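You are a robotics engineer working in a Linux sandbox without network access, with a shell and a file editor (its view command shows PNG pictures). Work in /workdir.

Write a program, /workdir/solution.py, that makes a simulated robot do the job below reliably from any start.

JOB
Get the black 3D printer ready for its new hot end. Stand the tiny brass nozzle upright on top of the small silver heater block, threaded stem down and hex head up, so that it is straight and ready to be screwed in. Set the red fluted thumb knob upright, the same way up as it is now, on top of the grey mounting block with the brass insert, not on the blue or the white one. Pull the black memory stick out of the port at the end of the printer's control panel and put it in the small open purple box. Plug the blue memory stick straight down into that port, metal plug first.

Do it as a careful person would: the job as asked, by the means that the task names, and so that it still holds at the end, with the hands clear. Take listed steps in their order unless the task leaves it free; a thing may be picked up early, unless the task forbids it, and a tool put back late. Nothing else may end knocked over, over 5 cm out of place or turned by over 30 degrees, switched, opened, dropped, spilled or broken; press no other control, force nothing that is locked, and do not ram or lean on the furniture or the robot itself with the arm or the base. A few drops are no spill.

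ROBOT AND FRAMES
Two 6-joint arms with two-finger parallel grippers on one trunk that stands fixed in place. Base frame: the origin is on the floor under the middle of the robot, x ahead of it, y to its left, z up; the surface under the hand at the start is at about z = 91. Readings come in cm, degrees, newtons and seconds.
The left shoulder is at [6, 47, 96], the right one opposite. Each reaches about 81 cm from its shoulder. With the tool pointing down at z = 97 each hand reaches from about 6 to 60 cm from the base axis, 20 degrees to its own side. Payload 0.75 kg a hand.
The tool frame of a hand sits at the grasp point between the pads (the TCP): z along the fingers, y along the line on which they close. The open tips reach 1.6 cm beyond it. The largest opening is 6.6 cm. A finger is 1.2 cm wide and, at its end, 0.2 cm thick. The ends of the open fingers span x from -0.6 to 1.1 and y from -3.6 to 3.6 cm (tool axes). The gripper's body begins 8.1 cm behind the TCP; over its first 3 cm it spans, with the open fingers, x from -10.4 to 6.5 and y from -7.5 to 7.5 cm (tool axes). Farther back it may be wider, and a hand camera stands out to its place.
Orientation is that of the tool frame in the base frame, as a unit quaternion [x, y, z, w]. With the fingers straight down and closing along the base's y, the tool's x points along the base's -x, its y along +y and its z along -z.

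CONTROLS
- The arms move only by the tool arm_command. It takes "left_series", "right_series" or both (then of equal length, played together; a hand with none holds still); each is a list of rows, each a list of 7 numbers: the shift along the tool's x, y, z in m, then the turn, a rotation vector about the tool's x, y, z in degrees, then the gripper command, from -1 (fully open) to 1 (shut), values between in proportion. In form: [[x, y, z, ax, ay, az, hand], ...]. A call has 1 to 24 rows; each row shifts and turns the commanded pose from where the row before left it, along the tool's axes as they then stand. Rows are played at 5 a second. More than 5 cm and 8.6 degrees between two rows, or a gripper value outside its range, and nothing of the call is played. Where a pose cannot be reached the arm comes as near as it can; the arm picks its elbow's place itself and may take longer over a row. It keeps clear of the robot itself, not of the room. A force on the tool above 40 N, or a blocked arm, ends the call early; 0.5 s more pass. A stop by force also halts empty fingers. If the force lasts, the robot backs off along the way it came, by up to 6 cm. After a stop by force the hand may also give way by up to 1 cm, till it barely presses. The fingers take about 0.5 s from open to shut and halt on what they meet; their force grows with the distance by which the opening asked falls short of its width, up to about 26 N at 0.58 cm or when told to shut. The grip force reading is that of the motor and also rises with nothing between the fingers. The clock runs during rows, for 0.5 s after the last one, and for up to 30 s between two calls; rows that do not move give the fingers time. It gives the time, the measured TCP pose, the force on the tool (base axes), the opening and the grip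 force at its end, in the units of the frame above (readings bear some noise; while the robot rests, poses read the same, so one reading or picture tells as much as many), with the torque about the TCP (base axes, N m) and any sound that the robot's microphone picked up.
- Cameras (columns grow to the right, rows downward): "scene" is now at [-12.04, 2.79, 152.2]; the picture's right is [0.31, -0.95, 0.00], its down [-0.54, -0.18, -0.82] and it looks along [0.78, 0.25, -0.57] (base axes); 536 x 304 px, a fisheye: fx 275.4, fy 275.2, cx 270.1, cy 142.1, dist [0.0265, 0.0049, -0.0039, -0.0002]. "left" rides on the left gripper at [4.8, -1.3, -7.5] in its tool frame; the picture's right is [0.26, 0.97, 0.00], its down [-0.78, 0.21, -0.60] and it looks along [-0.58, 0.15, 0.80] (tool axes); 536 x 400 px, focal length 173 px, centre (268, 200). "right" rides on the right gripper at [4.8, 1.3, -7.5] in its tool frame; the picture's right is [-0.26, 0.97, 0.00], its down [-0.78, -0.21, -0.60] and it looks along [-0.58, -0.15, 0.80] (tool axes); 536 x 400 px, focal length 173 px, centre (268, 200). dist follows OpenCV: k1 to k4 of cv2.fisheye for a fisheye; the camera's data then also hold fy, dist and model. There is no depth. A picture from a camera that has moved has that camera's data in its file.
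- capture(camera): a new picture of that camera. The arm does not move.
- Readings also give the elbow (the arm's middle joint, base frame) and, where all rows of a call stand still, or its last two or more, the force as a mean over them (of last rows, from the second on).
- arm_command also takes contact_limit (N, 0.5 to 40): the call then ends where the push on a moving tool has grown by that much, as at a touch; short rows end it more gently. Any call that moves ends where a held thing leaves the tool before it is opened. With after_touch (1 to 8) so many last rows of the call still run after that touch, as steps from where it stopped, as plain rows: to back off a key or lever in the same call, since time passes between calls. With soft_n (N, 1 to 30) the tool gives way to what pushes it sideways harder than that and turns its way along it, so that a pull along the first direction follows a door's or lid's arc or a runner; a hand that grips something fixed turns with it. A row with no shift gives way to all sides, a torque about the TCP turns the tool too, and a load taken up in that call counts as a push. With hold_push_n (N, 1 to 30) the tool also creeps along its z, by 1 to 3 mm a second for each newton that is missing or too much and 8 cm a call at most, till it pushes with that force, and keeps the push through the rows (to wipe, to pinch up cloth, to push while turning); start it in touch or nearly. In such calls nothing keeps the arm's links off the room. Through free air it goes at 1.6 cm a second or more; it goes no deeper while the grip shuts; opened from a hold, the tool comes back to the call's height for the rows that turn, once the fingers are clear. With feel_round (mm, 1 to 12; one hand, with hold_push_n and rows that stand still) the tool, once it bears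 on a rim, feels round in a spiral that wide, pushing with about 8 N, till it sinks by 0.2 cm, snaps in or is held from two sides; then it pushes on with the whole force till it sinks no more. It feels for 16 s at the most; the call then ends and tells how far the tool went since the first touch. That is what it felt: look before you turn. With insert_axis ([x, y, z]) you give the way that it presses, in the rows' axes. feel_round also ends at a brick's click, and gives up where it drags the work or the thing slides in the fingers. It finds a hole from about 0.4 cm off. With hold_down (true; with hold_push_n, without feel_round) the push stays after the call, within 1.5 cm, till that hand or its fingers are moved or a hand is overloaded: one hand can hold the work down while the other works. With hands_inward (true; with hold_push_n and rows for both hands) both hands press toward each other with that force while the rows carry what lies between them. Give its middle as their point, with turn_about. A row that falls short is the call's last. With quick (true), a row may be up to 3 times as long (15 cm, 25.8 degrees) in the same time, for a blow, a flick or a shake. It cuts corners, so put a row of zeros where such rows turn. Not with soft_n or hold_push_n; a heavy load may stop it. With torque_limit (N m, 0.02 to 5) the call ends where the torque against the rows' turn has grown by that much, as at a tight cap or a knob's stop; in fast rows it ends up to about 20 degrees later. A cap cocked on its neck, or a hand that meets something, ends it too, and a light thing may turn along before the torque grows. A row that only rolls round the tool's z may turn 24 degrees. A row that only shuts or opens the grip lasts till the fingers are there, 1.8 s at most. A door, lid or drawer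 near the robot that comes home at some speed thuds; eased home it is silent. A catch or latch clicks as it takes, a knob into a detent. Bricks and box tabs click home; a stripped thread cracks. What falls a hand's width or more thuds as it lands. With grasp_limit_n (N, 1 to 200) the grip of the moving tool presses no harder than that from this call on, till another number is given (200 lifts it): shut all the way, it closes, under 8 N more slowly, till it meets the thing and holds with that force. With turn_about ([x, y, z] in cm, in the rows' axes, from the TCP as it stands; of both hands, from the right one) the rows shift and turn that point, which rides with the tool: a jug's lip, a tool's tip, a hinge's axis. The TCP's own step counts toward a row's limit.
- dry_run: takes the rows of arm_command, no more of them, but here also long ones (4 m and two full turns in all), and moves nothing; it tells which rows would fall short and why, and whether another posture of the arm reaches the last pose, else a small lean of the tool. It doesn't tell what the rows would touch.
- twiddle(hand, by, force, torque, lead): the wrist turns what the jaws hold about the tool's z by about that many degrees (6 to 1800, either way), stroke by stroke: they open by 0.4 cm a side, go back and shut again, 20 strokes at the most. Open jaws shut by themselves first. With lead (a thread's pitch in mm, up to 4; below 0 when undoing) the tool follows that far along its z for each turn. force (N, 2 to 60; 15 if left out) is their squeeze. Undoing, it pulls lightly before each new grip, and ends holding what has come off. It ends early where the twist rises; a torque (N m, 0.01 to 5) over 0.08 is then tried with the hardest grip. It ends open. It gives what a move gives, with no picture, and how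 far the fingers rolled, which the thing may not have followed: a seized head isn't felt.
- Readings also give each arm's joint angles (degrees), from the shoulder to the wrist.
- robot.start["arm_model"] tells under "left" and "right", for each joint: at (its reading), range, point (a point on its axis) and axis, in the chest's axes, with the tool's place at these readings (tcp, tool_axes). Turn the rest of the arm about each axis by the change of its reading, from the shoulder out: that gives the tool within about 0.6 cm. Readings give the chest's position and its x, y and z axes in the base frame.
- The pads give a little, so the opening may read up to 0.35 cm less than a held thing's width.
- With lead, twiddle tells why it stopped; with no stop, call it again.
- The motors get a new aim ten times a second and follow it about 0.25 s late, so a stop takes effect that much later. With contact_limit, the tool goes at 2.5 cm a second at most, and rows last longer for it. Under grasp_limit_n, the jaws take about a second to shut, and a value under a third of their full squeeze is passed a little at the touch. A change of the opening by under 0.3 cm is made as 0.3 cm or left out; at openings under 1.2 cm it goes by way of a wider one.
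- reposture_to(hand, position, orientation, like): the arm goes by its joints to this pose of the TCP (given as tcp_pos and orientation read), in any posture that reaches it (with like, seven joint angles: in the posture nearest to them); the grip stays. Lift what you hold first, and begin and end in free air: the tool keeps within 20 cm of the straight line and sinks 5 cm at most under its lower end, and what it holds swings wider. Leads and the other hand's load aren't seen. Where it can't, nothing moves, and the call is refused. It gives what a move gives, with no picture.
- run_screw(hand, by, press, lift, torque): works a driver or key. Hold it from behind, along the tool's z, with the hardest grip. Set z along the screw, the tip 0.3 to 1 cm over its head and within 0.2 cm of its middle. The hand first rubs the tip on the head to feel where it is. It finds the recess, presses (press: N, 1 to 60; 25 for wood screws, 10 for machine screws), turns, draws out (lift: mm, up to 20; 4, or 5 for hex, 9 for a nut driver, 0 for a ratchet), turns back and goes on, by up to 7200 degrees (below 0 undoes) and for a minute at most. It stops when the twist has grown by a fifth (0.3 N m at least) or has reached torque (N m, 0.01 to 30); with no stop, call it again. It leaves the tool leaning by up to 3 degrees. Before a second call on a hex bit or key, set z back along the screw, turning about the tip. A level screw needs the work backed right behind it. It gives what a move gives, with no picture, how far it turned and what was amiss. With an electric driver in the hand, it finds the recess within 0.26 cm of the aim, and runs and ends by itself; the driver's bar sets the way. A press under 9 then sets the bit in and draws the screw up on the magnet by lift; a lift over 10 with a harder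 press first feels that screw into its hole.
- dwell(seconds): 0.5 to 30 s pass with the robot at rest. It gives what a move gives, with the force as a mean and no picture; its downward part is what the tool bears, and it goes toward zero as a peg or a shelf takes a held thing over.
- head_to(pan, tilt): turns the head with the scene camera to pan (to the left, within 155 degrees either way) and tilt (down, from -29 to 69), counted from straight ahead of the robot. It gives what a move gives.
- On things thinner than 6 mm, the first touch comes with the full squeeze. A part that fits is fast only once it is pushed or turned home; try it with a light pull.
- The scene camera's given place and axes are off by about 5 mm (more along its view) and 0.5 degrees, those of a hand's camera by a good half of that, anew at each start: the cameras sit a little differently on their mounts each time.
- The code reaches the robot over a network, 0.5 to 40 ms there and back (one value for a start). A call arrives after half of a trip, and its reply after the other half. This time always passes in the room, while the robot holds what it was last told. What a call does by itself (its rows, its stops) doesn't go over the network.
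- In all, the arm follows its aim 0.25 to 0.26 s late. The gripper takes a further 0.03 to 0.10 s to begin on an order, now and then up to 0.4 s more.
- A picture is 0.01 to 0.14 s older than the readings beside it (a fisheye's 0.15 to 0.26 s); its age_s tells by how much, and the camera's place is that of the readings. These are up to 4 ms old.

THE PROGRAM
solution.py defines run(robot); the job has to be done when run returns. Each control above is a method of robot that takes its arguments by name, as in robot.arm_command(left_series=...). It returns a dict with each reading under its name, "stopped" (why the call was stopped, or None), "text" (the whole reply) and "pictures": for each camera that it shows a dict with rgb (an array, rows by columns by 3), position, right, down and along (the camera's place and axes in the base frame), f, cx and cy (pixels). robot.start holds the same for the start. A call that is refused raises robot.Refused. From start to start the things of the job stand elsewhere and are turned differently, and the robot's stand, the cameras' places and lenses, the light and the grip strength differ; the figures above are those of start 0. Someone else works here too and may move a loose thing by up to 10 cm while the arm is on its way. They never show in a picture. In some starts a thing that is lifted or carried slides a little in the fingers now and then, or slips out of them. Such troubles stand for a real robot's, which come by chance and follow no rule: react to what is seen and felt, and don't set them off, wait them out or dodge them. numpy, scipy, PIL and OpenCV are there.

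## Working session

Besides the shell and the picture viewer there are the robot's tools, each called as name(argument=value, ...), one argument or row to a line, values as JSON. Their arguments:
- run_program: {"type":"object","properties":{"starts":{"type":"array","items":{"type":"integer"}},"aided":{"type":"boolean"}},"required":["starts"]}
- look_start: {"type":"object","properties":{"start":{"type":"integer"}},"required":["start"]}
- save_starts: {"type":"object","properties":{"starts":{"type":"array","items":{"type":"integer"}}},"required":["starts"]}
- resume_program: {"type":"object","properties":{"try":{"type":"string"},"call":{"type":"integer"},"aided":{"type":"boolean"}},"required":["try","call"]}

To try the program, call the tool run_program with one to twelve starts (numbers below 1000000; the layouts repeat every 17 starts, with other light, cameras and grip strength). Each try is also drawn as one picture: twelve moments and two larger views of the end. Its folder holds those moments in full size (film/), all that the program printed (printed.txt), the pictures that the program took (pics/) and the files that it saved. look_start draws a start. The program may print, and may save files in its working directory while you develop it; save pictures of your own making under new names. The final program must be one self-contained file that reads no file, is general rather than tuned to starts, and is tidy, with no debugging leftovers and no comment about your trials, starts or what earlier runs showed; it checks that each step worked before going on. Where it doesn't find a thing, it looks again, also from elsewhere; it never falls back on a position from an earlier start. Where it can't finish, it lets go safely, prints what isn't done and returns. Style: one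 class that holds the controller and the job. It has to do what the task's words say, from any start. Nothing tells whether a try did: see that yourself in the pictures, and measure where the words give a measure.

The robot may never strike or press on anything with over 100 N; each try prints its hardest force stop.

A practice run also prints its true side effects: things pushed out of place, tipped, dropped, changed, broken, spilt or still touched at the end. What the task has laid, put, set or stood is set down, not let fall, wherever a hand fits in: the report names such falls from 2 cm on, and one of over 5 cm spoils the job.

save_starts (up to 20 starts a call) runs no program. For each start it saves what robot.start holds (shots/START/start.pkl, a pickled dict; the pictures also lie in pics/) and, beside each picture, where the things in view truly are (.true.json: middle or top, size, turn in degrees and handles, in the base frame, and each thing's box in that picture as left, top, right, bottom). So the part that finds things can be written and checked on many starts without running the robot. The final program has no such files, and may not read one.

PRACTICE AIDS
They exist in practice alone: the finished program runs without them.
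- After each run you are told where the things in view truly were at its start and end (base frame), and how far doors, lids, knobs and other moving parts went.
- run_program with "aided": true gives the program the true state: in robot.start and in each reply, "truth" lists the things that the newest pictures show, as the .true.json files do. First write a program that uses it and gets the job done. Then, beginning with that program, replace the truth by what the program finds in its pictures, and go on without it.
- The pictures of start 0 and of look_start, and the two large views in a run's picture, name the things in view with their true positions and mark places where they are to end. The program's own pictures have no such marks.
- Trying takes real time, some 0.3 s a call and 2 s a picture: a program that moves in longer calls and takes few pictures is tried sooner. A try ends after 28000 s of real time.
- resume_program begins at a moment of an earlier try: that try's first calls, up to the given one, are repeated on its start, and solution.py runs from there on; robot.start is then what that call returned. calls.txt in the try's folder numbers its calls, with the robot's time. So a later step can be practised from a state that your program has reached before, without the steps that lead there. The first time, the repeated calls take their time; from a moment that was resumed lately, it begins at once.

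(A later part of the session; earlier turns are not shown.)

```bash
cd /workdir && cat dev/src/40_reach* dev/src/50_see*
```

```text
# ---------------------------------------------------------------- reach, room and grips

SEAT = shift(z=5.5)                                          # a plugged stick, in the printer's frame
PAD = np.array((0.36, 0.0, 1.6))                             # middle of the fingers' ends, in the tool frame
SLACK = np.array((0.12, 1.15, 0.25, 0.15, 0.15, 0.15)) * DEG  # half the band in which friction holds a joint
DROOP = np.array((0, 0.95, 0.0, 0, 0, 0)) * DEG              # middle of that band
HOVER = 7.0                                                  # how far off the hand looks before it closes in
LIFT = 2.5                                                   # how much of that way is straight up
GAP = 1.1                                                    # how much wider than a thing the fingers open


def make_arm(start, hand):
    arm = arm_geometry(start, hand)
    arm.errors, arm.palm = arm_errors(), palm_shape(hand)
    arm.finger_points, arm.palm_points = scatter(fingers_shape(0.0)[::2], 0.55), scatter(arm.palm, 1.6)
    arm.play, arm.grip, arm.load = np.zeros(6), -1.0, None
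    arm.home = np.array((-np.sign(arm.shoulder[1]) * 15, -28, 106, 0, 100, 0)) * DEG
    return arm


def arm_shape(arm):
    """The hand and the two long links as they stand."""
    frames = true_frames(arm, arm.joints)
    links = [moved([solid(block((-4.5, 4.5), (-4.5, 4.5), (-3, length + 3)))], frames[i])[0]
             for i, length in ((1, arm.upper), (2, arm.fore))]
    return moved(fingers_shape(round(arm.width, 2)) + arm.palm, frames[-1]) + links


def room(arm, joints, widths, obstacles, floor=None):
    """The least room to spare (cm) around an arm, for each of a stack of postures.

    With a floor, the arm's load counts too, and all of it has to stay above that height.
    """
    frames = true_frames(arm, joints)
    finger = arm.finger_points + np.reshape(widths, (-1, 1, 1)) / 2 * Y
    parts = [(apply(frames[-1], points), 0.1 + 0.05 * (PAD[2] - points[..., 2]))
             for points in (finger, finger * (1, -1, 1), arm.palm_points)]
    for i, skip in ((1, 5), (2, 1)):
        parts.append((np.linspace(frames[i][:, :3, 3], frames[i + 1][:, :3, 3], 11, axis=1)[:, skip:], 5.0))
    if arm.load and floor:
        parts.append((apply(frames[-1] @ arm.load.pose, arm.load.thing.body[0].points), 0.3))
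    spare = [(distance(obstacles, points.reshape(-1, 3), 7.5 if np.ndim(wanted) == 0 else 3.5)
              .reshape(points.shape[:2]) - wanted).min(1) for points, wanted in parts]
    if floor:
        spare += [points[..., 2].min(1) - floor for points, _ in parts]
    return np.min(spare, 0)


def effort(arm, joints):
    """How awkward postures are for an arm; inf where they are impossible."""
    _, _, elbow, forearm, wrist, roll = np.moveaxis(joints, -1, 0) / DEG
    poses, corners = true_frames(arm, joints)[-1], np.vstack([part.points for part in arm.palm])
    lowest = (poses[..., 2, :3] @ corners.T).min(-1) + poses[..., 2, 3] - BENCH
    with np.errstate(invalid="ignore"):
        fine = (((joints > arm.limits[:, 0] + 5 * DEG) & (joints < arm.limits[:, 1] - 5 * DEG)).all(-1)
                & (elbow > 17) & (wrist > 14) & (lowest > 0.7))
    cost = ((np.maximum(55 - elbow, 0) / 25) ** 2 + (np.maximum(35 - wrist, 0) / 15) ** 2 + (forearm / 70) ** 2
            + (roll / 130) ** 2 + (np.maximum(2.5 - lowest, 0) / 1.2) ** 2)
    return np.where(fine, cost, np.inf)


def sweep(joints, others):
    """About how far (cm) the hand swings between postures."""
    return (np.abs(np.subtract(others, joints)) * (60, 60, 40, 20, 22, 10)).sum(-1)


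def radius_of(arm, joints):
    return norm((forward(arm, joints)[..., :3, 3] - arm.shoulder)[..., :2])


def raised(arm, joints, height):
    """Readings with the hand lifted by the shoulder alone, which near the bench is straight up."""
    return joints - np.multiply.outer(height / radius_of(arm, joints), (0, 1, 0, 0, 0, 0))


def above(arm, poses, height):
    """Readings on the way to or from tool poses: straight up at first, then back so that the camera sees the place."""
    if height <= LIFT:
        return raised(arm, readings_for(arm, poses), height)
    lifted = poses.copy()
    lifted[..., :3, 3] += LIFT * Z + (height - LIFT) * unit(Z - poses[..., :3, 2] - 0.6 * poses[..., :3, 0])
    return readings_for(arm, lifted)


def ease(arm, poses, widths, obstacles):
    """What it costs an arm to work at each tool pose, and to come and go there; inf where it cannot."""
    cost, tightest = effort(arm, readings_for(arm, poses)), np.ones(len(poses))
    for height in (0, LIFT / 2, LIFT, (LIFT + HOVER) / 2, HOVER):
        joints = above(arm, poses, height)
        live = np.isfinite(cost + effort(arm, joints))
        if live.any():
            tightest[live] = np.minimum(tightest[live], room(arm, joints[live], widths[live], obstacles))
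        cost[~live | (tightest < -0.15)] = np.inf
    return cost + 3 * (1 - tightest) ** 2


def pinch(points, yaws, leans, depth):
    """Tool poses that close about points, from every yaw and lean (degrees), with the tips depth beyond them."""
    poses = (turn("z", np.array(yaws)[:, None] * DEG) @ turn("y", (180 - np.array(leans)) * DEG)
             @ shift(*depth * Z - PAD)).reshape(-1, 4, 4)
    return np.concatenate([shift(*point) @ poses for point in points])


def choices(poses, cost=0.0, width=0.0):
    """A stack of poses, each with a cost and, for grips, the width held."""
    return SimpleNamespace(poses=poses, cost=cost + np.zeros(len(poses)), width=width + np.zeros(len(poses)))


def grips_of(name):
    """The ways to hold a thing, as tool poses in its frame."""
    if name == "nozzle":
        poses = pinch([(0, 0, 1.35)], range(0, 360, 10), range(-140, 141, 7), 0.55)
        corner = (1 - np.cos(6 * np.arctan2(poses[:, 1, 1], poses[:, 0, 1]) + np.pi)) / 2
        cost = 0.3 * corner + (np.arcsin(poses[:, 2, 0]) / DEG + 20) ** 2 / 40 ** 2
        shy = poses @ shift(z=-0.15)
        shy[:, :3, 3] -= 0.22 * np.sign(poses[:, 2, :1]) * poses[:, :3, 0]
        return choices(np.concatenate([poses, shy]), np.r_[cost, cost + 0.4], 0.85)
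    if name == "knob":
        poses = pinch([(0, 0, 0.55)], range(0, 360, 15), range(-56, 57, 7), 0.35)
        return choices(poses, (np.arcsin(poses[:, 2, 0]) / DEG + 10) ** 2 / 45 ** 2, 4.0)
    along = (4.2,) if name == "black stick" else (2.0, 3.2)
    poses = pinch([(0, 0, z) for z in along], range(0, 360, 90), range(-180, 180, 6), 0.9)
    return choices(poses, 0.0, np.where(np.abs(poses[:, 0, 1]) > 0.5, 1.8, 0.9))


TAIL_GRIPS = pinch([(0, 0, 4.3)], (0, 180), [0], 0.9)  # along a stick, on its wide faces


def fitting(grips, pose):
    """The grips that close level and from above on a thing at a pose, raised clear of the bench."""
    tools = pose @ grips.poses
    tips = apply(tools, PAD + np.outer((-0.5, 0.5), X))[..., 2].min(1)
    tools[:, 2, 3] += np.maximum(BENCH + 0.18 - tips, 0)
    return select(choices(invert(pose) @ tools, grips.cost, grips.width),
                  (np.abs(tools[:, 2, 1]) < 0.1) & (tools[:, 2, 2] < -0.5))


def upright(height):
    """Goals for a thing that is to stand on the middle of another, turned any way."""
    return choices(shift(z=height) @ turn("z", np.arange(0, 360, 10) * DEG))


def laid(thing, height, headings):
    """Goals for a stick that is to be laid down plug first, the flatter the better."""
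    poses, costs = [], []
    for slope, roll in itertools.product(range(0, 61, 6), range(0, 360, 90)):
        pose = turn("y", (90 - slope) * DEG) @ turn("z", roll * DEG)
        pose = shift(-2.55, 0, height - apply(pose, thing.body[0].points)[:, 2].min()) @ pose
        poses.append(turn("z", np.array(headings) * DEG) @ pose)
        costs += [(slope / 22) ** 2] * len(headings)
    return choices(np.concatenate(poses), np.array(costs))


def on(pose, goals):
    """Goals given in a frame, in the base frame."""
    return choices(pose @ goals.poses, goals.cost)
# ---------------------------------------------------------------- the controller and the job


class Job:
    def __init__(self, robot):
        self.robot = robot
        self.arms = {hand: make_arm(robot.start, hand) for hand in ("left", "right")}
        self.things = catalogue()
        self.views = []
        self.plugged = True  # whether the black stick is still in the port
        self.estimate = SimpleNamespace(columns={})
        self.head_mount = unknown_pose((0.5, 0.5, 0.7), 0.6)
        self.grid = np.stack(np.meshgrid(np.arange(15, 85, 0.25), np.arange(-70, 70, 0.25), BENCH,
                                         indexing="ij"), -1)[:, :, 0]
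        self.bare = np.zeros(self.grid.shape[:2], bool)
        self.note(robot.start)

    def note(self, reply):
        """Take the readings of a reply."""
        for hand, arm in self.arms.items():
            pose = frame(Rotation.from_quat(reply[f"{hand}_orientation"]).as_matrix(), reply[f"{hand}_tcp_pos"])
            arm.joints = inverse(arm, pose)
            arm.width, arm.force = reply[f"{hand}_grip_width"], np.array(reply[f"{hand}_force"])
        return reply

    def tool(self, arm):
        return true_frames(arm, arm.joints)[-1]

    def other(self, arm):
        return self.arms["left" if arm.hand == "right" else "right"]

    def bodies(self, *but):
        """The solids of everything whose place is known, but for the things named."""
        poses = {name: thing.spot.pose for name, thing in self.things.items() if thing.spot}
        if self.plugged and "printer" in poses:
            poses["black stick"] = poses["printer"] @ SEAT
        poses.update({arm.load.thing.name: self.tool(arm) @ arm.load.pose for arm in self.arms.values() if arm.load})
        return [part for name, pose in poses.items() if name not in but for part in moved(self.things[name].body, pose)]

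    def obstacles(self, arm):
        """All that an arm has to keep clear of."""
        return self.bodies(arm.load and arm.load.thing.name) + arm_shape(self.other(arm))

    # ------------------------------------------------------------ seeing

    def look(self, camera):
        return self.study(camera, self.robot.capture(camera=camera)["pictures"][camera])

    def study(self, camera, picture):
        """Find what a picture shows, and improve all estimates by it."""
        view = make_view(camera, picture)
        view.arm = arm = self.arms.get(camera)
        view.mount = arm.errors.mount if arm else self.head_mount
        view.slack = unknown_pose(0.025, 0.06) if arm else unknown_pose(0.2, 0.2)
        view.joints = arm.joints if arm else None
        aim_view(view)
        if self.views:
            self.views[-1].image = None
        self.views.append(view)
        if arm and arm.width > 1.6 and not arm.load:
            self.sight_fingers(view)
        view.screens = [part for one in self.arms.values() for part in arm_shape(one)[:5 if one is arm else None]]
        if arm and arm.load:
            self.sight_load(view, arm.load)
        for thing in self.things.values():
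            if thing.spot:
                self.track(view, thing)
        self.refine(view)
        held = [one.load.thing.name for one in self.arms.values() if one.load] + ["black stick"] * self.plugged
        if any([self.detect(view, thing) for thing in self.things.values()
                if thing.merit < SURE and thing.name not in held]):
            self.refine(view)
        self.bare |= bare_bench(view, self.grid)
        return view

    def sight_fingers(self, view):
        """The fingers' outline tells how the camera sits on the hand."""
        first = id(view.mount) not in self.estimate.columns
        found = fit(view, fingers_shape(round(view.arm.width, 2))[:2], view.tool, doubt(0.3, 0.3),
                    reaches=(8, 5, 3, 2, 1.5) if first else (3, 1.5))
        if found and found.support > 0.5:
            edges = select(found.edges, found.edges.points[:, 2] > -1.9)
            edges.weight *= 0.25
            view.sightings.append((None, edges))

    @staticmethod
    def sight_load(view, load):
        """See how a held thing sits between the fingers, where it may have slid or turned."""
        pad = view.tool @ shift(*PAD - 0.6 * Z)

        def fit_from(sunk, angle, length, degrees):
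            pose = shift(z=-sunk) @ pad @ turn("y", angle * DEG) @ invert(pad) @ view.tool @ load.pose
            axes = adjoint(shift(*-pose[:3, 3]) @ pad)
            spread = axes @ doubt((length, 0.04, length), (1, degrees, 1.5)) @ axes.T + doubt((0, 0, length), 0)
            return fit(view, load.thing.held_shape, pose, spread, view.screens, (3, 2, 1.5))

        found = fit_from(0, 0, 0.04, 1)
        bar = found.support + 0.15 if found else 0.5
        if bar < 1:
            fits = [fit_from(sunk, angle, 0.15, 8) for sunk in (0, 0.4, 0.8) for angle in (0, -15, 15, -32, 32)]
            better = [entry for entry in fits if entry and entry.support > bar]
            found = max(better, key=lambda entry: entry.support, default=found)
        load.seen = found if found and found.support > 0.5 else None
        if load.seen:
            load.pose = invert(view.tool) @ found.pose

    def screens_for(self, view, thing):
        return view.screens + self.bodies(thing.name)

    def track(self, view, thing):
        """Fit a thing where it is expected. One that should show there and does not is forgotten."""
        pose, screens = thing.spot.pose, self.screens_for(view, thing)
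        middle, eye = apply(pose, thing.centre), view.pose[:3, 3]
        if unit(middle - eye) @ view.pose[:3, 2] < 0.45:
            return
        edges, visible = outline(view, thing.shape, pose, screens)
        if visible < 0.45 or len(edges.points) < 10:
            return
        spread, size = expected_doubt(self.estimate, view, thing.spot), scale(view, middle)
        across = view.pose[:3, :2]
        radius = min(1.5 + size * (0.15 + 3 * np.trace(across.T @ spread[:3, :3] @ across) ** 0.5), 30)
        step, _ = slide(view, edges, radius)
        guess = shift(*eye + norm(middle - eye) * sight_line(view, project(view, middle) + step) - middle) @ pose
        found = fit(view, thing.shape, guess, 2 * spread + doubt(0.1, 1), screens)
        clear = visible > 0.85 and size > 5 and thing.name != "printer"
        if not found or found.score < 0.5:
            if clear:
                self.forget(thing)
            return
        if clear and size > 1.3 * thing.spot.checked_at and found.score < 0.9:
            thing.spot.checked_at = size
            other = match(view, thing, apply(found.pose, thing.centre), thing.spot.ground, screens)
            if other and other.score > found.score + 0.08:
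                self.adopt(view, thing, other)
                return
        self.enter(view, thing, found)

    def forget(self, thing):
        for view in self.views:
            view.sightings = [entry for entry in view.sightings if entry[0] is None or entry[0] is not thing.spot]
        thing.spot, thing.merit = None, 0.0

    def adopt(self, view, thing, found):
        """Believe from now on that a thing rests where it was matched."""
        for one in [thing] + self.rivals(thing, found.rest):
            self.forget(one)
        thing.spot = spot(found.rest)
        thing.spot.checked_at = scale(view, found.rest[:3, 3])
        thing.spot.ground = apply(found.rest, thing.body[0].points)[:, 2].min()
        self.enter(view, thing, found)

    def enter(self, view, thing, found):
        view.sightings.append((thing.spot, found.edges))
        thing.merit, thing.seen = max(thing.merit, merit(view, thing, found)), view
        if thing.merit >= SURE:
            thing.last_place = apply(thing.spot.pose, thing.centre)

    def detect(self, view, thing):
        """Search a picture for a thing that lies on the bench."""
        printer, allowed = self.things["printer"], self.grid[..., 0] > 0
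        if thing is not printer:
            if not printer.spot:
                return False
            x, y, _ = np.moveaxis(apply(invert(printer.spot.pose), self.grid), -1, 0)
            allowed = (((y > -1.5) & (x < 4)) | (y > 5.5) | (x < -6)) & np.any(
                [norm(self.grid - arm.shoulder) < 76 for arm in self.arms.values()], 0)
        screens, best, bar = self.screens_for(view, thing), None, max(thing.merit + 0.03, 0.4)
        for rank, point in enumerate(blobs(view, thing, self.grid, allowed)):
            for found in filter(None, (match(view, thing, point, ground, screens)
                                       for ground in self.grounds(view, thing, point))):
                found.score *= 0.7 ** any(norm((found.rest[:3, 3] - place)[:2]) < 2.5 for place in thing.refuted)
                worth = merit(view, thing, found)
                if worth * 0.95 ** rank > bar and all(one.merit < worth - 0.1 for one in self.rivals(thing, found.rest)):
                    best, bar = found, worth * 0.95 ** rank
        if best:
            self.adopt(view, thing, best)
        return bool(best)

    def grounds(self, view, thing, point):
        """The heights at which a thing that shows at a point may rest: on the bench, or on its stand."""
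        name, top = STANDS.get(thing.name, (None, 0))
        stand = self.things.get(name)
        if stand and stand.spot:
            offset = on_level(view, project(view, point), point[2] + top) - stand.spot.pose[:3, 3]
            if norm(offset[:2]) < 1.3 * stand.reach:
                return BENCH + top, BENCH
        return BENCH,

    def rivals(self, thing, pose):
        """The other things that are believed to lie where a thing would at a pose."""
        others = [(rival, apply(rival.spot.pose, rival.centre) - apply(pose, thing.centre))
                  for rival in self.things.values()
                  if rival.spot and rival is not thing and not {rival.name, thing.name} & {"printer", "box"}]
        return [rival for rival, offset in others
                if norm(offset[:2]) < max(rival.reach, thing.reach) + 0.4 and abs(offset[2]) < 0.75]

    def refine(self, view):
        """Fit all unknowns to all sightings, and drop those of the new view that disagree."""
        def miss(place, edges):
            pixels = project(view, apply(view.tool if place is None else place.pose, edges.points))
            return np.average(np.abs(((edges.pixels - pixels) * edges.normals).sum(1)), weights=edges.weight + 1e-6)

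        if not view.sightings:
            return
        tolerance = max(miss(*entry) for entry in view.sightings)
        while tolerance > 1.2:
            adjust(self.views, tolerance)
            tolerance /= 2.5
        self.estimate = adjust(self.views, 0.6)
        view.sightings = [entry for entry in view.sightings if miss(*entry) < 1.0]
        for thing in self.things.values():
            if thing.spot and thing.seen is view and all(place is not thing.spot for place, _ in view.sightings):
                thing.seen = None
                if thing.name != "printer":
                    self.forget(thing)
```

```bash
cd /workdir && cat dev/src/60_move* dev/src/70_handle*
```

```text
    # ------------------------------------------------------------ moving

    def send(self, arm, rows, **options):
        """Play rows; returns why they were stopped, if they were."""
        for first in range(0, len(rows), 24):
            series = {f"{arm.hand}_series": [[*map(float, row), arm.grip] for row in rows[first:first + 24]]}
            reply = self.note(self.robot.arm_command(**series, **options))
            if arm.load and arm.width < 0.3:
                thing, arm.load = arm.load.thing, None
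                thing.spot, thing.merit, thing.tumbled = None, 0.0, True
                thing.last_place = np.r_[self.tool(arm)[:2, 3], BENCH + 1]
                raise RuntimeError(f"the {thing.name} slipped out of the fingers")
            if reply["stopped"]:
                return reply["stopped"]
        return None

    def follow(self, arm, path, pace=3.0, **options):
        """Go through joint readings, pace cm a row. Each joint is led by its friction band."""
        def command(joints):
            bearing = 1 + np.multiply.outer(radius_of(arm, joints) / 55 - 1, (0, 1.2, 0, 0, 0, 0))
            return forward(arm, joints + bearing * (arm.play * SLACK - DROOP))

        poses, start = [command(arm.joints)], arm.joints
        for goal in path:
            before = arm.play
            arm.play = np.where(np.abs(goal - start) > 0.04 * DEG, np.sign(goal - start), before)
            if arm.play[1] != before[1]:
                poses.append(command(start))
            share = np.linspace(0, 1, 9)[:, None]
            probes = command(start + share * (goal - start))
            steps = np.array([to_twist(invert(a) @ b) for a, b in zip(probes, probes[1:])])
            count = int(8 * max(norm(steps[:, :3]).max() / pace, norm(steps[:, 3:]).max() / (2.2 * pace * DEG))) + 1
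            poses += list(command(start + np.linspace(0, 1, count + 1)[1:, None] * (goal - start)))
            start = goal
        rows = [to_twist(invert(a) @ b) / np.repeat((100, DEG), 3) for a, b in zip(poses, poses[1:])]
        return self.send(arm, rows + [np.zeros(6)], **options)

    def glide(self, arm, goal, pace=1.2, **options):
        """Move the tool along a straight line."""
        start = self.tool(arm)
        error = pose_error(start, goal)
        count = int(max(norm(error[:3]) / 2.5, norm(error[3:]) / (10 * DEG))) + 1
        path = readings_for(arm, np.array([nudge(start, error * (k + 1) / count) for k in range(count)]))
        if np.isnan(path).any():
            raise RuntimeError("the way is out of reach")
        return self.follow(arm, path, pace, **options)

    def settle(self, arm, goal):
        """Bring the hand a little over a tool pose, so that lowering the shoulder alone will take it there."""
        joints = readings_for(arm, goal)
        blocked = self.follow(arm, [raised(arm, joints, 1.0)], 0.8)
        for _ in range(3):
            frames = true_frames(arm, np.where(np.arange(6) == 1, joints, arm.joints))
            centres, axes = joint_lines(frames)
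            rates = np.cross(axes, apply(frames[-1], PAD) - centres).T
            error = apply(goal, PAD) - apply(frames[-1], PAD)
            error -= rates[:, 1] * error[2] / rates[2, 1]
            if blocked or norm(error) < 0.12:
                break
            weights = np.array((0.2, 5, 0, 1, 1, 0))
            step = weights * np.linalg.lstsq(rates * weights, error, rcond=1e-3)[0]
            blocked = self.follow(arm, [arm.joints + 0.8 * step * (1, 0, 1, 1, 1, 1)], 0.6)
        return blocked

    def sink(self, arm, depth, **options):
        """Lower the hand by the shoulder alone. Returns how far it went."""
        before = apply(self.tool(arm), PAD)[2]
        self.follow(arm, [raised(arm, arm.joints, -depth)], 0.25, **options)
        return before - apply(self.tool(arm), PAD)[2]

    def height_over(self, arm, goal):
        return (apply(self.tool(arm), PAD) - apply(goal, PAD))[2]

    def open_to(self, arm, width):
        arm.grip = float(np.clip(1 - width / 3.3, -1, 1))
        self.send(arm, [np.zeros(6)] * 3)

    def route(self, arm, goal):
        """The shortest of some ways to a posture that leave room all along, or else the roomiest."""
        def around(joints):
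            """A posture, and the same lifted, drawn in, tucked away and swung aside."""
            postures = [joints + np.array((0, -lift - fold, fold, 0, 0, 0)) * DEG for lift in (0, 5, 12) for fold in (0, 22)]
            postures.append(np.r_[joints[0], arm.home[1:5], joints[5]])
            postures = [posture + (swing * DEG, 0, 0, 0, 0, 0) for swing in (0, -14, 14) for posture in postures]
            return [tuple(joints)] + [tuple(posture) for posture in postures[1:] if effort(arm, posture) < np.inf]

        @functools.cache
        def score(start, end):
            joints = np.linspace(start, end, int(sweep(start, end) / 2.5) + 2)
            wanted = np.minimum(2.0, (end_room + 0.1 * sweep(joints[:, None], ends) - 0.3).min(1))
            return min((spare(joints) - wanted).min(), 0.0)

        spare = functools.partial(room, arm, widths=arm.width, obstacles=self.obstacles(arm), floor=BENCH + 1.5)
        ends = np.array([arm.joints, goal])
        end_room = spare(ends)
        ways = [(tuple(arm.joints), out, back, tuple(goal)) for out in around(arm.joints) for back in around(goal)]
        best, best_score = None, -1.5
        for way in sorted(ways, key=lambda way: sweep(way[:-1], way[1:]).sum()):
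            legs = (way[:2], way[2:], way[1:3])
            if all(score(*leg) > best_score + 0.05 for leg in legs):
                best, best_score = np.array(list(dict.fromkeys(way))[1:]), min(score(*leg) for leg in legs)
        return best

    def travel(self, arm, joints):
        way = self.route(arm, joints)
        if way is None and norm(self.other(arm).joints - self.other(arm).home) > 0.2 and not self.other(arm).load:
            self.park(self.other(arm))
            way = self.route(arm, joints)
        if way is None:
            raise RuntimeError("there is no clear way")
        if self.follow(arm, way):
            raise RuntimeError("the arm met something")

    def park(self, arm):
        if norm(arm.joints - arm.home) > 0.2:
            way = self.route(arm, arm.home)
            if way is None or self.follow(arm, way):
                raise RuntimeError("the arm cannot withdraw")

    def view_from(self, point, arms, height, yaw=0.0, lean=20.0):
        """Look at a point from about height cm, with the hand turned and leaning about as wished."""
        options = []
        for arm in arms:
            bearing = np.arctan2(*(point - arm.shoulder)[1::-1]) / DEG
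            yaws, leans = np.arange(-90, 91, 15), np.arange(0, 61, 10)
            wish = (((yaws[:, None] - yaw) / 30) ** 2 + ((leans - lean) / 20) ** 2).ravel()
            for extra in (0, 4, 9):
                postures = readings_for(arm, pinch([point], bearing + yaws, leans, -height - extra))
                costs = effort(arm, postures) + wish + extra / 4 + 0.004 * sweep(arm.joints, postures)
                options += [(cost, arm, joints) for cost, joints in zip(costs, postures) if np.isfinite(cost)]
        solids = self.bodies(*set(self.things) - {"printer"})
        for _, arm, joints in sorted(options, key=lambda option: option[0])[:120]:
            eye = apply(true_frames(arm, joints)[-1], (4.8, 0, -7.5))
            spare = room(arm, joints[None], 6.6, self.bodies(arm.load and arm.load.thing.name), BENCH + 5)
            if spare > 1.5 and not hidden(solids, eye, point[None])[0]:
                if distance(arm_shape(self.other(arm)), np.linspace(eye, point, 8), 20).min() < 14:
                    self.park(self.other(arm))
                if not arm.load:
                    arm.grip = -1.0
                self.travel(arm, joints)
                return self.look(arm.hand)
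        return None


    # ------------------------------------------------------------ finding, planning, taking and putting

    def find(self, thing):
        """Make sure where a thing lies: look closely where it seems to be, then all over the bench."""
        if thing.merit >= SURE:
            return
        examined = []
        for wanted in self.search(thing):
            while thing.spot and wanted < thing.merit < SURE and len(examined) < 15:
                place, middle = thing.spot, apply(thing.spot.pose, thing.centre)
                looks = sum(norm(middle - point) < 2.5 for point in examined)
                if looks >= 3 and thing.merit > 0.6:
                    thing.merit = SURE
                elif looks < 3:
                    examined.append(middle)
                    self.view_from(middle, self.arms.values(), 8, (0, 50, -50)[looks])
                if thing.merit < SURE and (looks >= 3 or not thing.spot):
                    thing.refuted.append(place.pose[:3, 3])
                    self.forget(thing)
            if thing.merit >= SURE:
                return
        raise LookupError(f"the {thing.name} is nowhere to be seen")

    def search(self, thing):
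        """Look from one place after another. Yields the merit from which a find is worth a closer look."""
        yield 0.48
        if thing.last_place is not None:
            for yaw in (0, 45):
                self.view_from(thing.last_place, self.arms.values(), 15, yaw)
                yield 0.55
        for arm in self.arms.values():
            self.park(arm)
        self.look("scene")
        yield 0.55
        places = ((1, 4), (-9, 8), (12, 10), (-8, 26), (10, 28), (-10, -8))
        for yaw, (x, y), arm in itertools.product((0, 45, -45), places, self.arms.values()):
            self.view_from(apply(self.things["printer"].spot.pose, (x, y, 1)), [arm], 14, yaw)
            yield 0.55 if yaw == 0 else 0.4

    def plan(self, thing, pose, grips, goals, arms):
        """The easiest arm, grip and goal for taking a thing from a pose to one of the goals, if any."""
        grips, obstacles, plans = fitting(grips, pose), self.bodies(thing.name), []
        tools = pose @ grips.poses
        shunned = sum(4 * np.exp(-norm((tools - failed)[:, :3, :3].reshape(-1, 9)) ** 2) for failed in thing.failed_grips)
        for arm in arms:
            taking = grips.cost + shunned + ease(arm, tools, grips.width + GAP, obstacles)
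            live = np.flatnonzero(np.isfinite(taking))
            taking = taking[live] + 0.004 * sweep(arm.joints, above(arm, tools[live], HOVER))
            way = self.best_goal(arm, select(choices(grips.poses, 0.0, grips.width), live), taking, goals, obstacles)
            if way:
                plans.append(SimpleNamespace(arm=arm, thing=thing, **vars(way)))
        return min(plans, key=lambda plan: plan.cost, default=None)

    @staticmethod
    def best_goal(arm, grips, spent, goals, obstacles):
        """The cheapest pair of a grip and a goal. The likeliest are tried first."""
        tools = (goals.poses[:, None] @ grips.poses).reshape(-1, 4, 4)
        known = (goals.cost[:, None] + spent).ravel()
        hopes, best = known + effort(arm, readings_for(arm, tools)), None
        order = np.argsort(hopes)[:min(np.isfinite(hopes).sum(), 4000)]
        for first in range(0, len(order), 100):
            batch = order[first:first + 100]
            if best and best.cost < hopes[batch[0]] + 0.2:
                break
            goal, grip = np.divmod(batch, len(spent))
            costs = known[batch] + ease(arm, tools[batch], grips.width[grip] + GAP, obstacles)
            k = costs.argmin()
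            if costs[k] < (best.cost if best else np.inf):
                best = SimpleNamespace(cost=costs[k], grip=grips.poses[grip[k]], width=grips.width[grip[k]],
                                       goal=goals.poses[goal[k]])
        return best

    def free_places(self):
        """Frames on the bench with nothing around them, the most open and central first."""
        printer = self.things["printer"].spot.pose
        points = self.grid[::8, ::8].reshape(-1, 3)
        leeway = np.minimum(0.25 * cv2.distanceTransform(self.bare.astype(np.uint8), cv2.DIST_L2, 3)[::8, ::8].ravel(),
                            distance(self.bodies(), points + Z) - 1)
        far = np.max([norm(points - arm.shoulder) for arm in self.arms.values()], 0)
        costs = np.where((leeway > 1.5) & (apply(invert(printer), points)[:, 0] > -13),
                         far / 4 + np.maximum(4 - leeway, 0), np.inf)
        places = []
        while np.isfinite(costs).any() and len(places) < 8:
            places.append(shift(*points[costs.argmin()]))
            costs[norm(points - places[-1][:3, 3]) < 5] = np.inf
        return places

    def plan_relay(self, thing, grips, goals, arms):
        """A plan to put a thing down elsewhere on the bench, from where it can go on to its goals."""
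        pose, plans = thing.spot.pose, []
        standing = abs(pose[2, 2]) > 0.7 and "stick" not in thing.name
        rest = shift(*-pose[:2, 3], -apply(pose, thing.body[0].points)[:, 2].min()) @ pose
        for place in self.free_places():
            for yaws in [range(0, 360, 15)] if standing else [[yaw] for yaw in range(0, 360, 45)]:
                stops = choices(place @ turn("z", np.array(yaws) * DEG) @ rest)
                onward = self.plan(thing, stops.poses[0], grips, goals, arms)
                first = onward and self.plan(thing, pose, grips_of(thing.name), stops, self.arms.values())
                if first:
                    first.cost, first.stops = first.cost + onward.cost + 3, stops
                    plans.append(first)
            if len(plans) >= 4:
                break
        return min(plans, key=lambda plan: plan.cost, default=None)

    def fetch(self, thing, grips, goals, arms):
        """Take a thing into a hand that can bring it to its goals; goals() tells where they now are."""
        watched = None
        for _ in range(8):
            self.find(thing)
            plan = self.plan(thing, thing.spot.pose, grips, goals(), arms)
            relay = self.plan_relay(thing, grips, goals(), arms) if not plan or plan.cost > 9 else None
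            plan = min(filter(None, (plan, relay)), key=lambda plan: plan.cost, default=None)
            if not plan:
                raise LookupError(f"the {thing.name} cannot be reached")
            arm, place, pose = plan.arm, thing.spot, thing.spot.pose
            self.open_to(arm, plan.width + GAP)
            self.travel(arm, above(arm, pose @ plan.grip, HOVER))
            view = self.look(arm.hand)
            if thing.spot is not place or norm(pose_error(pose, place.pose)[:3]) > 1:
                continue
            if thing.seen is not view and watched is None:
                watched, thing.merit = place, 0.5
                continue
            if "stick" not in thing.name and abs(pose[2, 2]) > 0.7:
                plan.grip = invert(place.pose) @ frame(pose[:3, :3], place.pose[:3, 3]) @ plan.grip
            self.follow(arm, [above(arm, place.pose @ plan.grip, LIFT)], 1.2)
            self.look(arm.hand)
            if thing.spot is not place:
                self.rise(arm, place.pose @ plan.grip)
                continue
            tool = place.pose @ plan.grip
            self.close_in(arm, tool)
            self.grasp(arm, thing, place.pose, plan.grip, plan.width)
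            self.rise(arm, tool)
            if plan is not relay:
                return arm
            self.put(arm, None, relay.stops)
        raise RuntimeError(f"the {thing.name} could not be taken")

    def close_in(self, arm, tool):
        """Come down to a tool pose, unless something is in the way."""
        blocked = self.settle(arm, tool)
        for short in (0.25, 0, 0):
            depth = self.height_over(arm, tool) - short
            if not blocked and depth > 0.12:
                blocked = self.sink(arm, depth) < depth - 0.5

    def grasp(self, arm, thing, pose, grip, width):
        """Close in on a thing at a pose, shut the fingers and check what they hold."""
        tool = pose @ grip
        blocked = norm(apply(self.tool(arm), PAD) - apply(tool, PAD)) > 0.45
        if not blocked:
            self.open_to(arm, 0)
        if blocked or abs(arm.width - width + 0.1) > 0.35:
            thing.failed_grips.append(tool)
            thing.merit = min(thing.merit, 0.5)
            self.open_to(arm, width + GAP)
            self.glide(arm, tool @ shift(z=-5))
            raise RuntimeError(f"the fingers missed the {thing.name}")
        slid = pose_error(invert(grip), invert(self.tool(arm)) @ pose) * (1, 0, 1, 0, 1, 0)
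        arm.load = SimpleNamespace(thing=thing, pose=nudge(invert(grip), slid), width=width, seen=None)
        thing.spot = None

    def rise(self, arm, tool):
        """Leave a place the way the hand came."""
        lift = max(LIFT - self.height_over(arm, tool), 0.5)
        if self.follow(arm, [raised(arm, arm.joints, lift), above(arm, tool, HOVER)], 1.2):
            raise RuntimeError("the hand is held back")

    def hover(self, arm, target, goals):
        """Carry the load over the easiest of its goals, which lie in the frame of a target if one is given.

        Returns that goal.
        """
        load, watched = arm.load, False
        for _ in range(6):
            if target:
                self.find(target)
            place = target and target.spot
            base = place.pose if target else np.eye(4)
            way = self.best_goal(arm, choices(invert(load.pose)[None], 0.0, load.width), np.zeros(1), on(base, goals),
                                 self.bodies(load.thing.name))
            if not way:
                raise RuntimeError(f"the {load.thing.name} cannot be brought to its place from here")
            self.travel(arm, above(arm, way.goal @ way.grip, HOVER))
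            view = self.look(arm.hand)
            if target and target.spot is place and target.seen is not view and not watched and target.name != "printer":
                watched, target.merit = True, 0.5
            elif not target or target.spot is place and norm(pose_error(way.grip, invert(load.pose))[3:]) < 10 * DEG:
                return shift(*place.pose[:3, 3] - base[:3, 3]) @ way.goal if target else way.goal
        raise RuntimeError(f"the {target.name} does not stay in place")

    def put(self, arm, target, goals):
        """Set the load down at one of its goals, let go and look at it."""
        load, goal = arm.load, self.hover(arm, target, goals)
        place, base = target and target.spot, target and target.spot.pose
        self.follow(arm, [above(arm, goal @ invert(load.pose), LIFT)], 1.2)
        self.look(arm.hand)
        if target and target.spot is not place:
            self.rise(arm, goal @ invert(load.pose))
            return self.put(arm, target, goals)
        if target:
            goal = shift(*place.pose[:3, 3] - base[:3, 3]) @ goal
        tool = goal @ invert(load.pose)
        self.settle(arm, tool)
        self.lower(arm, tool)
        self.let_go(arm)
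        self.rise(arm, self.tool(arm))
        return self.look(arm.hand)

    def lower(self, arm, tool):
        """Come down on a tool pose until the load bears."""
        self.sink(arm, self.height_over(arm, tool) - 0.1)
        for _ in range(5):
            if self.sink(arm, 0.2) < 0.07:
                break

    def let_go(self, arm):
        load, arm.load = arm.load, None
        thing, pose = load.thing, self.tool(arm) @ load.pose
        self.open_to(arm, load.width + GAP)
        thing.spot, thing.merit = spot(pose, (0.3, 0.3, 0.15), (4, 4, 20)), 0.5
        thing.last_place, thing.tumbled, thing.refuted, thing.failed_grips = apply(pose, thing.centre), True, [], []
```

```bash
cd /workdir && cat dev/src/80_job* dev/src/90_main* dev/build.sh dev/hooks.py dev/debug.py; cat /tmp/t3.py; cat dev/plan_test.py
```

```text
    # ------------------------------------------------------------ the job

    def survey(self):
        """Find the printer, then look the bench over from above; this also calibrates both arms."""
        printer = self.things["printer"]
        for camera in ("scene", "left", "right"):
            self.study(camera, self.robot.start["pictures"][camera])
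        for pan in (0, -25, 25):
            if printer.merit < 0.5:
                self.note(self.robot.head_to(pan=pan, tilt=40))
                self.look("scene")
        if not printer.spot:
            raise RuntimeError("the printer is not in sight")
        for arm in self.arms.values():
            self.park(arm)
        self.note(self.robot.head_to(pan=0, tilt=42))
        self.look("scene")
        for hand, x, y, height, yaw in (("right", 0, 5, 15, -20), ("right", -3, 14, 17, 35),
                                        ("left", 5, 11, 17, 0), ("left", -4, 24, 15, 40), ("left", 8, 27, 15, -35)):
            self.view_from(apply(printer.spot.pose, (x, y, 1)), [self.arms[hand]], height, yaw)

    def stands(self, thing):
        """Whether a thing is seen to stand upright on its stand."""
        stand, top = self.things[STANDS[thing.name][0]], STANDS[thing.name][1]
        for one in (thing, stand):
            self.find(one)
        offset = thing.spot.pose[:3, 3] - stand.spot.pose[:3, 3] - top * Z
        return norm(offset[:2]) < 0.6 * stand.reach and abs(offset[2]) < 0.4 and thing.spot.pose[2, 2] > np.cos(8 * DEG)

    def stand(self, thing):
        stand, goals = self.things[STANDS[thing.name][0]], upright(STANDS[thing.name][1])

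        def goals_now():
            self.find(stand)
            return on(stand.spot.pose, goals)

        arm = self.fetch(thing, grips_of(thing.name), goals_now, list(self.arms.values()))
        self.put(arm, stand, goals)

    def unplug(self):
        """Pull the black stick straight up out of the port and lay it in the box."""
        stick, box, printer = (self.things[name] for name in ("black stick", "box", "printer"))
        goals = laid(stick, 0.25, (-12, 0, 12, 168, 180, 192))

        def goals_now():
            self.find(box)
            return on(box.spot.pose, goals)

        if self.plugged:
            grips = grips_of(stick.name)
            pose = printer.spot.pose @ SEAT
            plan = self.plan(stick, pose, select(grips, grips.width < 1), goals_now(), self.arms.values())
            arm = plan.arm
            self.open_to(arm, plan.width + GAP)
            self.travel(arm, above(arm, pose @ plan.grip, HOVER))
            self.look(arm.hand)
            pose = printer.spot.pose @ SEAT
            self.follow(arm, [above(arm, pose @ plan.grip, LIFT)], 1.2)
            self.close_in(arm, pose @ plan.grip)
            self.grasp(arm, stick, pose, plan.grip, plan.width)
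            for _ in range(8):
                height = self.height_over(arm, pose @ plan.grip)
                if height > 1.7:
                    break
                self.glide(arm, shift(z=0.8) @ self.tool(arm), 0.4)
            self.plugged = False
            self.rise(arm, shift(z=1.5) @ pose @ plan.grip)
        else:
            arm = self.fetch(stick, grips_of(stick.name), goals_now, self.arms.values())
        self.put(arm, box, goals)

    def meetings(self, taker):
        """Poses of the blue stick in the air, over the open bench, at which an arm can take it by its tail."""
        places = apply(self.things["printer"].spot.pose, block((-10, -4, 2), (12, 18, 24), (13, 17)))
        tools = pinch(places, range(0, 360, 30), range(0, 91, 15), 0.9)
        costs = ease(taker, tools, np.full(len(tools), 3.0), self.bodies()) + (tools[:, 2, 3] - BENCH) / 8
        best = np.argsort(costs)[:min(np.isfinite(costs).sum(), 250)]
        return choices(np.concatenate([tools[best] @ invert(grip) for grip in TAIL_GRIPS]), np.tile(costs[best], 2))

    def hand_over(self, giver, taker, meetings):
        """Pass the stick from one hand to the other."""
        load, stick = giver.load, giver.load.thing
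        goal = self.best_goal(giver, choices(invert(load.pose)[None], 0.0, load.width), np.zeros(1), meetings,
                              self.bodies(stick.name)).goal
        self.travel(giver, readings_for(giver, goal @ invert(load.pose)))
        self.look(giver.hand)
        stick.spot = spot(self.tool(giver) @ load.pose, 0.25, 3)
        grip = min(TAIL_GRIPS, key=lambda grip: effort(taker, readings_for(taker, stick.spot.pose @ grip)))
        self.open_to(taker, 3.0)
        self.travel(taker, readings_for(taker, stick.spot.pose @ grip @ shift(z=-8)))
        self.look(taker.hand)
        self.glide(taker, stick.spot.pose @ grip @ shift(z=-3.5))
        self.look(giver.hand)
        self.look(taker.hand)
        pose = stick.spot.pose
        for back in (1, 0, 0):
            self.glide(taker, pose @ grip @ shift(z=-back), 0.6)
        self.grasp(taker, stick, pose, grip, 0.9)
        giver.load = None
        self.open_to(giver, 3.6)
        self.glide(giver, self.tool(giver) @ shift(z=-6))
        self.look(giver.hand)

    def plug(self):
        stick, printer = self.things["blue stick"], self.things["printer"]
        taker = min(self.arms.values(), key=lambda arm: norm(arm.shoulder - printer.spot.pose[:3, 3]))
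        giver, meetings, grips = self.other(taker), self.meetings(taker), grips_of(stick.name)
        grips = select(grips, ((grips.poses @ shift(*PAD))[:, 2, 3] < 3) & (grips.poses[:, 2, 2] > 0.3) & (grips.width > 1))
        grips.cost += ((grips.poses[:, 2, 2] - 0.6) / 0.2) ** 2
        self.park(taker)
        self.fetch(stick, grips, lambda: meetings, [giver])
        self.hand_over(giver, taker, meetings)
        self.park(giver)
        self.insert(taker)

    def insert(self, arm):
        printer, load = self.things["printer"], arm.load
        goal = self.hover(arm, printer, choices(SEAT @ shift(z=0.8) @ turn("z", np.array((0, np.pi)))))
        self.follow(arm, [above(arm, goal @ invert(load.pose), LIFT)], 1.2)
        self.look(arm.hand)
        tool = goal @ invert(load.pose)
        self.settle(arm, tool)
        self.look(arm.hand)
        self.sink(arm, self.height_over(arm, tool) + 0.3)
        self.look(arm.hand)
        self.send(arm, [np.zeros(6)] * 4, hold_push_n=28, feel_round=4)
        self.look(arm.hand)
        self.let_go(arm)
        self.rise(arm, self.tool(arm))
        self.look(arm.hand)

    def run(self):
        self.survey()
        for name in STANDS:
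            self.stand(self.things[name])
            print(name, self.stands(self.things[name]))
        self.unplug()
        self.plug()


def run(robot):
    Job(robot).run()
#!/bin/bash
# build.sh            -> final solution.py ; build.sh dev [experiment.py] -> with logging
cd /workdir
python3 - "$@" <<'P'
import glob,sys
fs=sorted(glob.glob('dev/src/*.py')); out=''
for f in fs:
    t=open(f).read(); n=int(f.split('/')[-1][:2])
    out+=t+('\n' if n==0 else '\n\n' if n<50 else '')
if len(sys.argv)>1:
    d=open('dev/debug.py').read()
    import os
    h=open('dev/hooks.py').read() if os.path.exists('dev/hooks.py') else ''
    out+=d.replace('#HOOKS',h+(open(sys.argv[2]).read() if len(sys.argv)>2 else ''))
open('solution.py','w').write(out); compile(out,'solution.py','exec'); print(len(out.split('\n')),'lines')
P
def tpose(n):
    t = TRUTH.get(n)
    return '%s c%s tilt %s yaw %s z%s' % (n, t['centre'], t.get('tilt'), t.get('yaw'), t.get('foot_top_z')) if t else n + ' ?'
def _st(s, a): return 'tip %s F %s w %.2f' % (apply(s.tool(a), PAD), a.force, a.width)
wrap('plan', lambda s, p, th, pose, *a: p and pose is th.spot.pose and say('plan', th.name, p.arm.hand, '%.1f' % p.cost, 'z', (pose @ p.grip)[:3, 2], 'xz %.1f' % (pose @ p.grip)[2, 0], '->', (p.goal @ p.grip)[:3, 2]))
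wrap('settle', lambda s, r, a, g, *x, **k: say('settled', pose_error(s.tool(a) @ shift(*PAD), g @ shift(*PAD)) * [1, 1, 1, 57, 57, 57], _st(s, a)))
wrap('glide', lambda s, r, a, g, *x, **k: say('glided', pose_error(s.tool(a) @ shift(*PAD), g @ shift(*PAD)) * [1, 1, 1, 57, 57, 57], _st(s, a), r or ''))
wrap('travel', lambda s, r, a, q: say('travelled', a.hand, (a.joints - q) / DEG))
wrap('open_to', lambda s, r, a, w: say('open %.2f' % w, _st(s, a)))
def _pre(s, v, l): l.before = l.pose
def _post(s, r, v, l):
    P = v.tool @ l.pose; t = TRUTH.get(l.thing.name)
    say('load', l.seen and 'sup %.2f strain %.0f' % (l.seen.support, l.seen.strain), 'slid', pose_error(l.before, l.pose) * [1, 1, 1, 57, 57, 57], 'err', terr(l.thing, P), 'tilt %.1f' % (np.arccos(P[2, 2]) / DEG), t and t.get('tilt'))
wrap('sight_load_', _post, _pre)
wrap('put', lambda s, v, *a: say('put:', *[tpose(n) for n in ('nozzle', 'heater', 'knob', 'grey block')]))
wrap('find', None, lambda s, th: th.merit < SURE and say('find', th.name, '%.2f' % th.merit))
wrap('sink', lambda s, r, a, d, **k: say('sank %.2f of %.2f' % (r, d), _st(s, a), LOG[-1][2].get(a.hand + '_mean force')))
_sl = Job.sight_load
def _sl2(s, v, l): _pre(s, v, l); _sl(v, l); _post(s, None, v, l)
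Job.sight_load = _sl2


# ======== DEV ONLY ========
import pickle, time, traceback
np.set_printoptions(linewidth=200, suppress=True, precision=2)
TN = {'brass nozzle':'nozzle','heater block':'heater','red fluted knob':'knob','grey mounting block':'grey block','purple project box':'box','blue memory stick':'blue stick','black memory stick':'black stick','printer one stick port':'printer'}
LOG = []; TRUTH = {}; TXT = open('log.txt', 'w')
def say(*a):
    print('[%d]' % len(LOG), *a, file=TXT); TXT.flush()
class Spy:
    def __init__(s, r): s.r = r; s.start = r.start; s.Refused = r.Refused; s.t = 0; s.clock = 0; s.tr(r.start)
    def tr(s, r):
        for t in r.get('truth', []):
            if t['name'] in TN: TRUTH[TN[t['name']]] = t
    def __getattr__(s, n):
        def f(**k):
            t = time.time(); r = getattr(s.r, n)(**k); s.t += time.time() - t; s.tr(r); s.clock = r.get('clock', s.clock)
            LOG.append((n, k, r))
            if r.get('stopped') or 'reach' in r.get('text', '') and n != 'dry_run': say('STOP', r['stopped'], r['text'][:160].split('\n')[0])
            return r
        return f
def terr(th, pose=None):
    t = TRUTH.get(th.name)
    if not t or (pose is None and not th.spot): return ''
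    P = th.spot.pose if pose is None else pose
    if th.name == 'printer': return str((P[:2, 3] - t['top'][:2]).round(2))
    return str((apply(P, (0, 0, {'nozzle': 1., 'knob': 1., 'grey block': 1., 'heater': .55, 'box': 1.3}.get(th.name, 2.6))) - t['centre']).round(2))
def wrap(name, after=None, before=None):
    f = getattr(Job, name, None)
    if f is None: return
    def g(self, *a, **k):
        if before: before(self, *a, **k)
        r = f(self, *a, **k)
        if after: after(self, r, *a, **k)
        return r
    setattr(Job, name, g)
wrap('study', lambda s, v, *a: say('view', v.camera, 'F' * any(p is None for p, _ in v.sightings), ' '.join('%s%s%.2f%s' % (t.name[:4], '*' if t.seen is v else '-', t.merit, terr(t) if t.seen is v else '') for t in s.things.values() if t.spot)))
#HOOKS
def run(robot):
    spy = Spy(robot); t = time.time(); c = time.process_time(); job = Job(spy)
    try:
        (globals().get('experiment') or Job.run)(job)
    except Exception:
        traceback.print_exc(); say(traceback.format_exc())
    finally:
        print('calls %d pics %d clock %.0f real %.0f cpu %.0f' % (len(LOG), len(job.views), spy.clock, time.time() - t, time.process_time() - c))
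        for h, a in job.arms.items(): say(h, 'zero', a.errors.zero.value / DEG, 'base', a.errors.base.value * [1, 1, 1, 57, 57, 57], 'mount', a.errors.mount.value * [1, 1, 1, 57, 57, 57])
        say('final', ' '.join('%s %.2f %s' % (t.name, t.merit, terr(t)) for t in job.things.values()))
        for _, _, r in LOG:
            for p in r.get('pictures', {}).values(): p['rgb'] = cv2.imencode('.png', p['rgb'])[1]
        pickle.dump((robot.start, LOG), open('log.pkl', 'wb'))
__name__='x'; exec(open('/workdir/dev/plan_test.py').read().replace("pr.body=pr.body+moved(job.things['black stick'].body,SEAT)","pass"))
for s in (0,1,3,5,6,9,10,11,14,15):
    job=setup(s); th=job.things['black stick']; g=grips_of(th.name); pose=job.things['printer'].spot.pose@SEAT; t=time.time()
    p=job.plan(th,pose,select(g,g.width<1),on(job.things['box'].spot.pose,laid(th,.25,(-12,0,12,168,180,192))),job.arms.values())
    print(s,show(p,pose),p and 'slope %.0f'%(np.arcsin(p.goal[2,2])/DEG),'%.1fs'%(time.time()-t))
    if s in (0,5,9,10,11):
        job.plugged=False; stick=job.things['blue stick']; taker=job.arms['right']; t=time.time(); m=job.meetings(taker); grips=grips_of(stick.name)
        grips = select(grips, ((grips.poses @ shift(*PAD))[:, 2, 3] < 3) & (grips.poses[:, 2, 2] > 0.3) & (grips.width > 1)); grips.cost += ((grips.poses[:, 2, 2] - 0.6) / 0.2) ** 2
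        p=job.plan(stick,stick.spot.pose,grips,m,[job.arms['left']]); print('  blue',show(p,stick.spot.pose),p and (p.goal[:3,3],p.goal[:3,2],p.goal[:3,0]),'%.1fs'%(time.time()-t))
        T=job.things['printer'].spot.pose@SEAT@TAIL_GRIPS; print('  insert',ease(taker,T,np.full(2,2.),job.bodies()),T[:,0,0])
exec(open('/workdir/dev/lib.py').read())
NOZ={0:(1.7,2.2),3:(-10.4,15.5),5:(-15,19.8),6:(-13.4,16),8:(-7.6,12),14:(-10.8,23.5)}
def setup(s):
    st=pickle.load(open(f'/workdir/shots/{s}/start.pkl','rb'))
    job=Job(SimpleNamespace(start=st)); T={}
    for f in glob.glob(f'/workdir/shots/{s}/**/*.true.json',recursive=True):
        for t in json.load(open(f))['things']:
            if t['name'] in NAMES: T[NAMES[t['name']]]=t
    P=truth_pose(T['printer']); job.things['printer'].spot=spot(P)
    for k,n in (('knob','knob'),('heater','heater'),('mount','grey block'),('box','box'),('nozzle','nozzle')):
        if k in T: job.things[n].spot=spot(truth_pose(T[k]))
    job.things['blue stick'].spot=spot(P@shift(-.6,31.7,.45)@turn('z',70*DEG)@turn('x',np.pi/2)@shift(z=-2.6))
    if 'nozzle' not in T: job.things['nozzle'].spot=spot(P@shift(*NOZ.get(s,(-5,15))))
    pr=job.things['printer']; pr.body=pr.body+moved(job.things['black stick'].body,SEAT)
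    x,y,_=np.moveaxis(apply(invert(P),job.grid),-1,0); job.bare=(x>-16)&(x<22)&(y>-8)&(y<42)
    for a in job.arms.values(): a.joints=a.home
    return job
def show(p,pose):
    if not p: return 'None'
    d=lambda T:'lean %.0f az %.0f xz %.1f'%(np.arccos(-T[2,2])/DEG,np.arctan2(T[1,2],T[0,2])/DEG,T[2,0])
    return '%s %.1f [%s]->[%s]'%(p.arm.hand,p.cost,d(pose@p.grip),d(p.goal@p.grip))
if __name__=='__main__':
  for s in map(int,sys.argv[1:]):
    job=setup(s)
    for n,(st,top) in STANDS.items():
        th=job.things[n]; t=time.time(); g=on(job.things[st].spot.pose,upright(top)); arms=list(job.arms.values())
        p=job.plan(th,th.spot.pose,grips_of(n),g,arms); o=show(p,th.spot.pose)+' %.1fs'%(time.time()-t)
        if not p or p.cost>9:
            p=job.plan_relay(th,grips_of(n),g,arms); o+=' RELAY '+show(p,th.spot.pose)+(str(p.goal[:2,3]) if p else '')+' %.1fs'%(time.time()-t)
        print(s,n,o)
        if p: th.spot=spot(g.poses[0])
```

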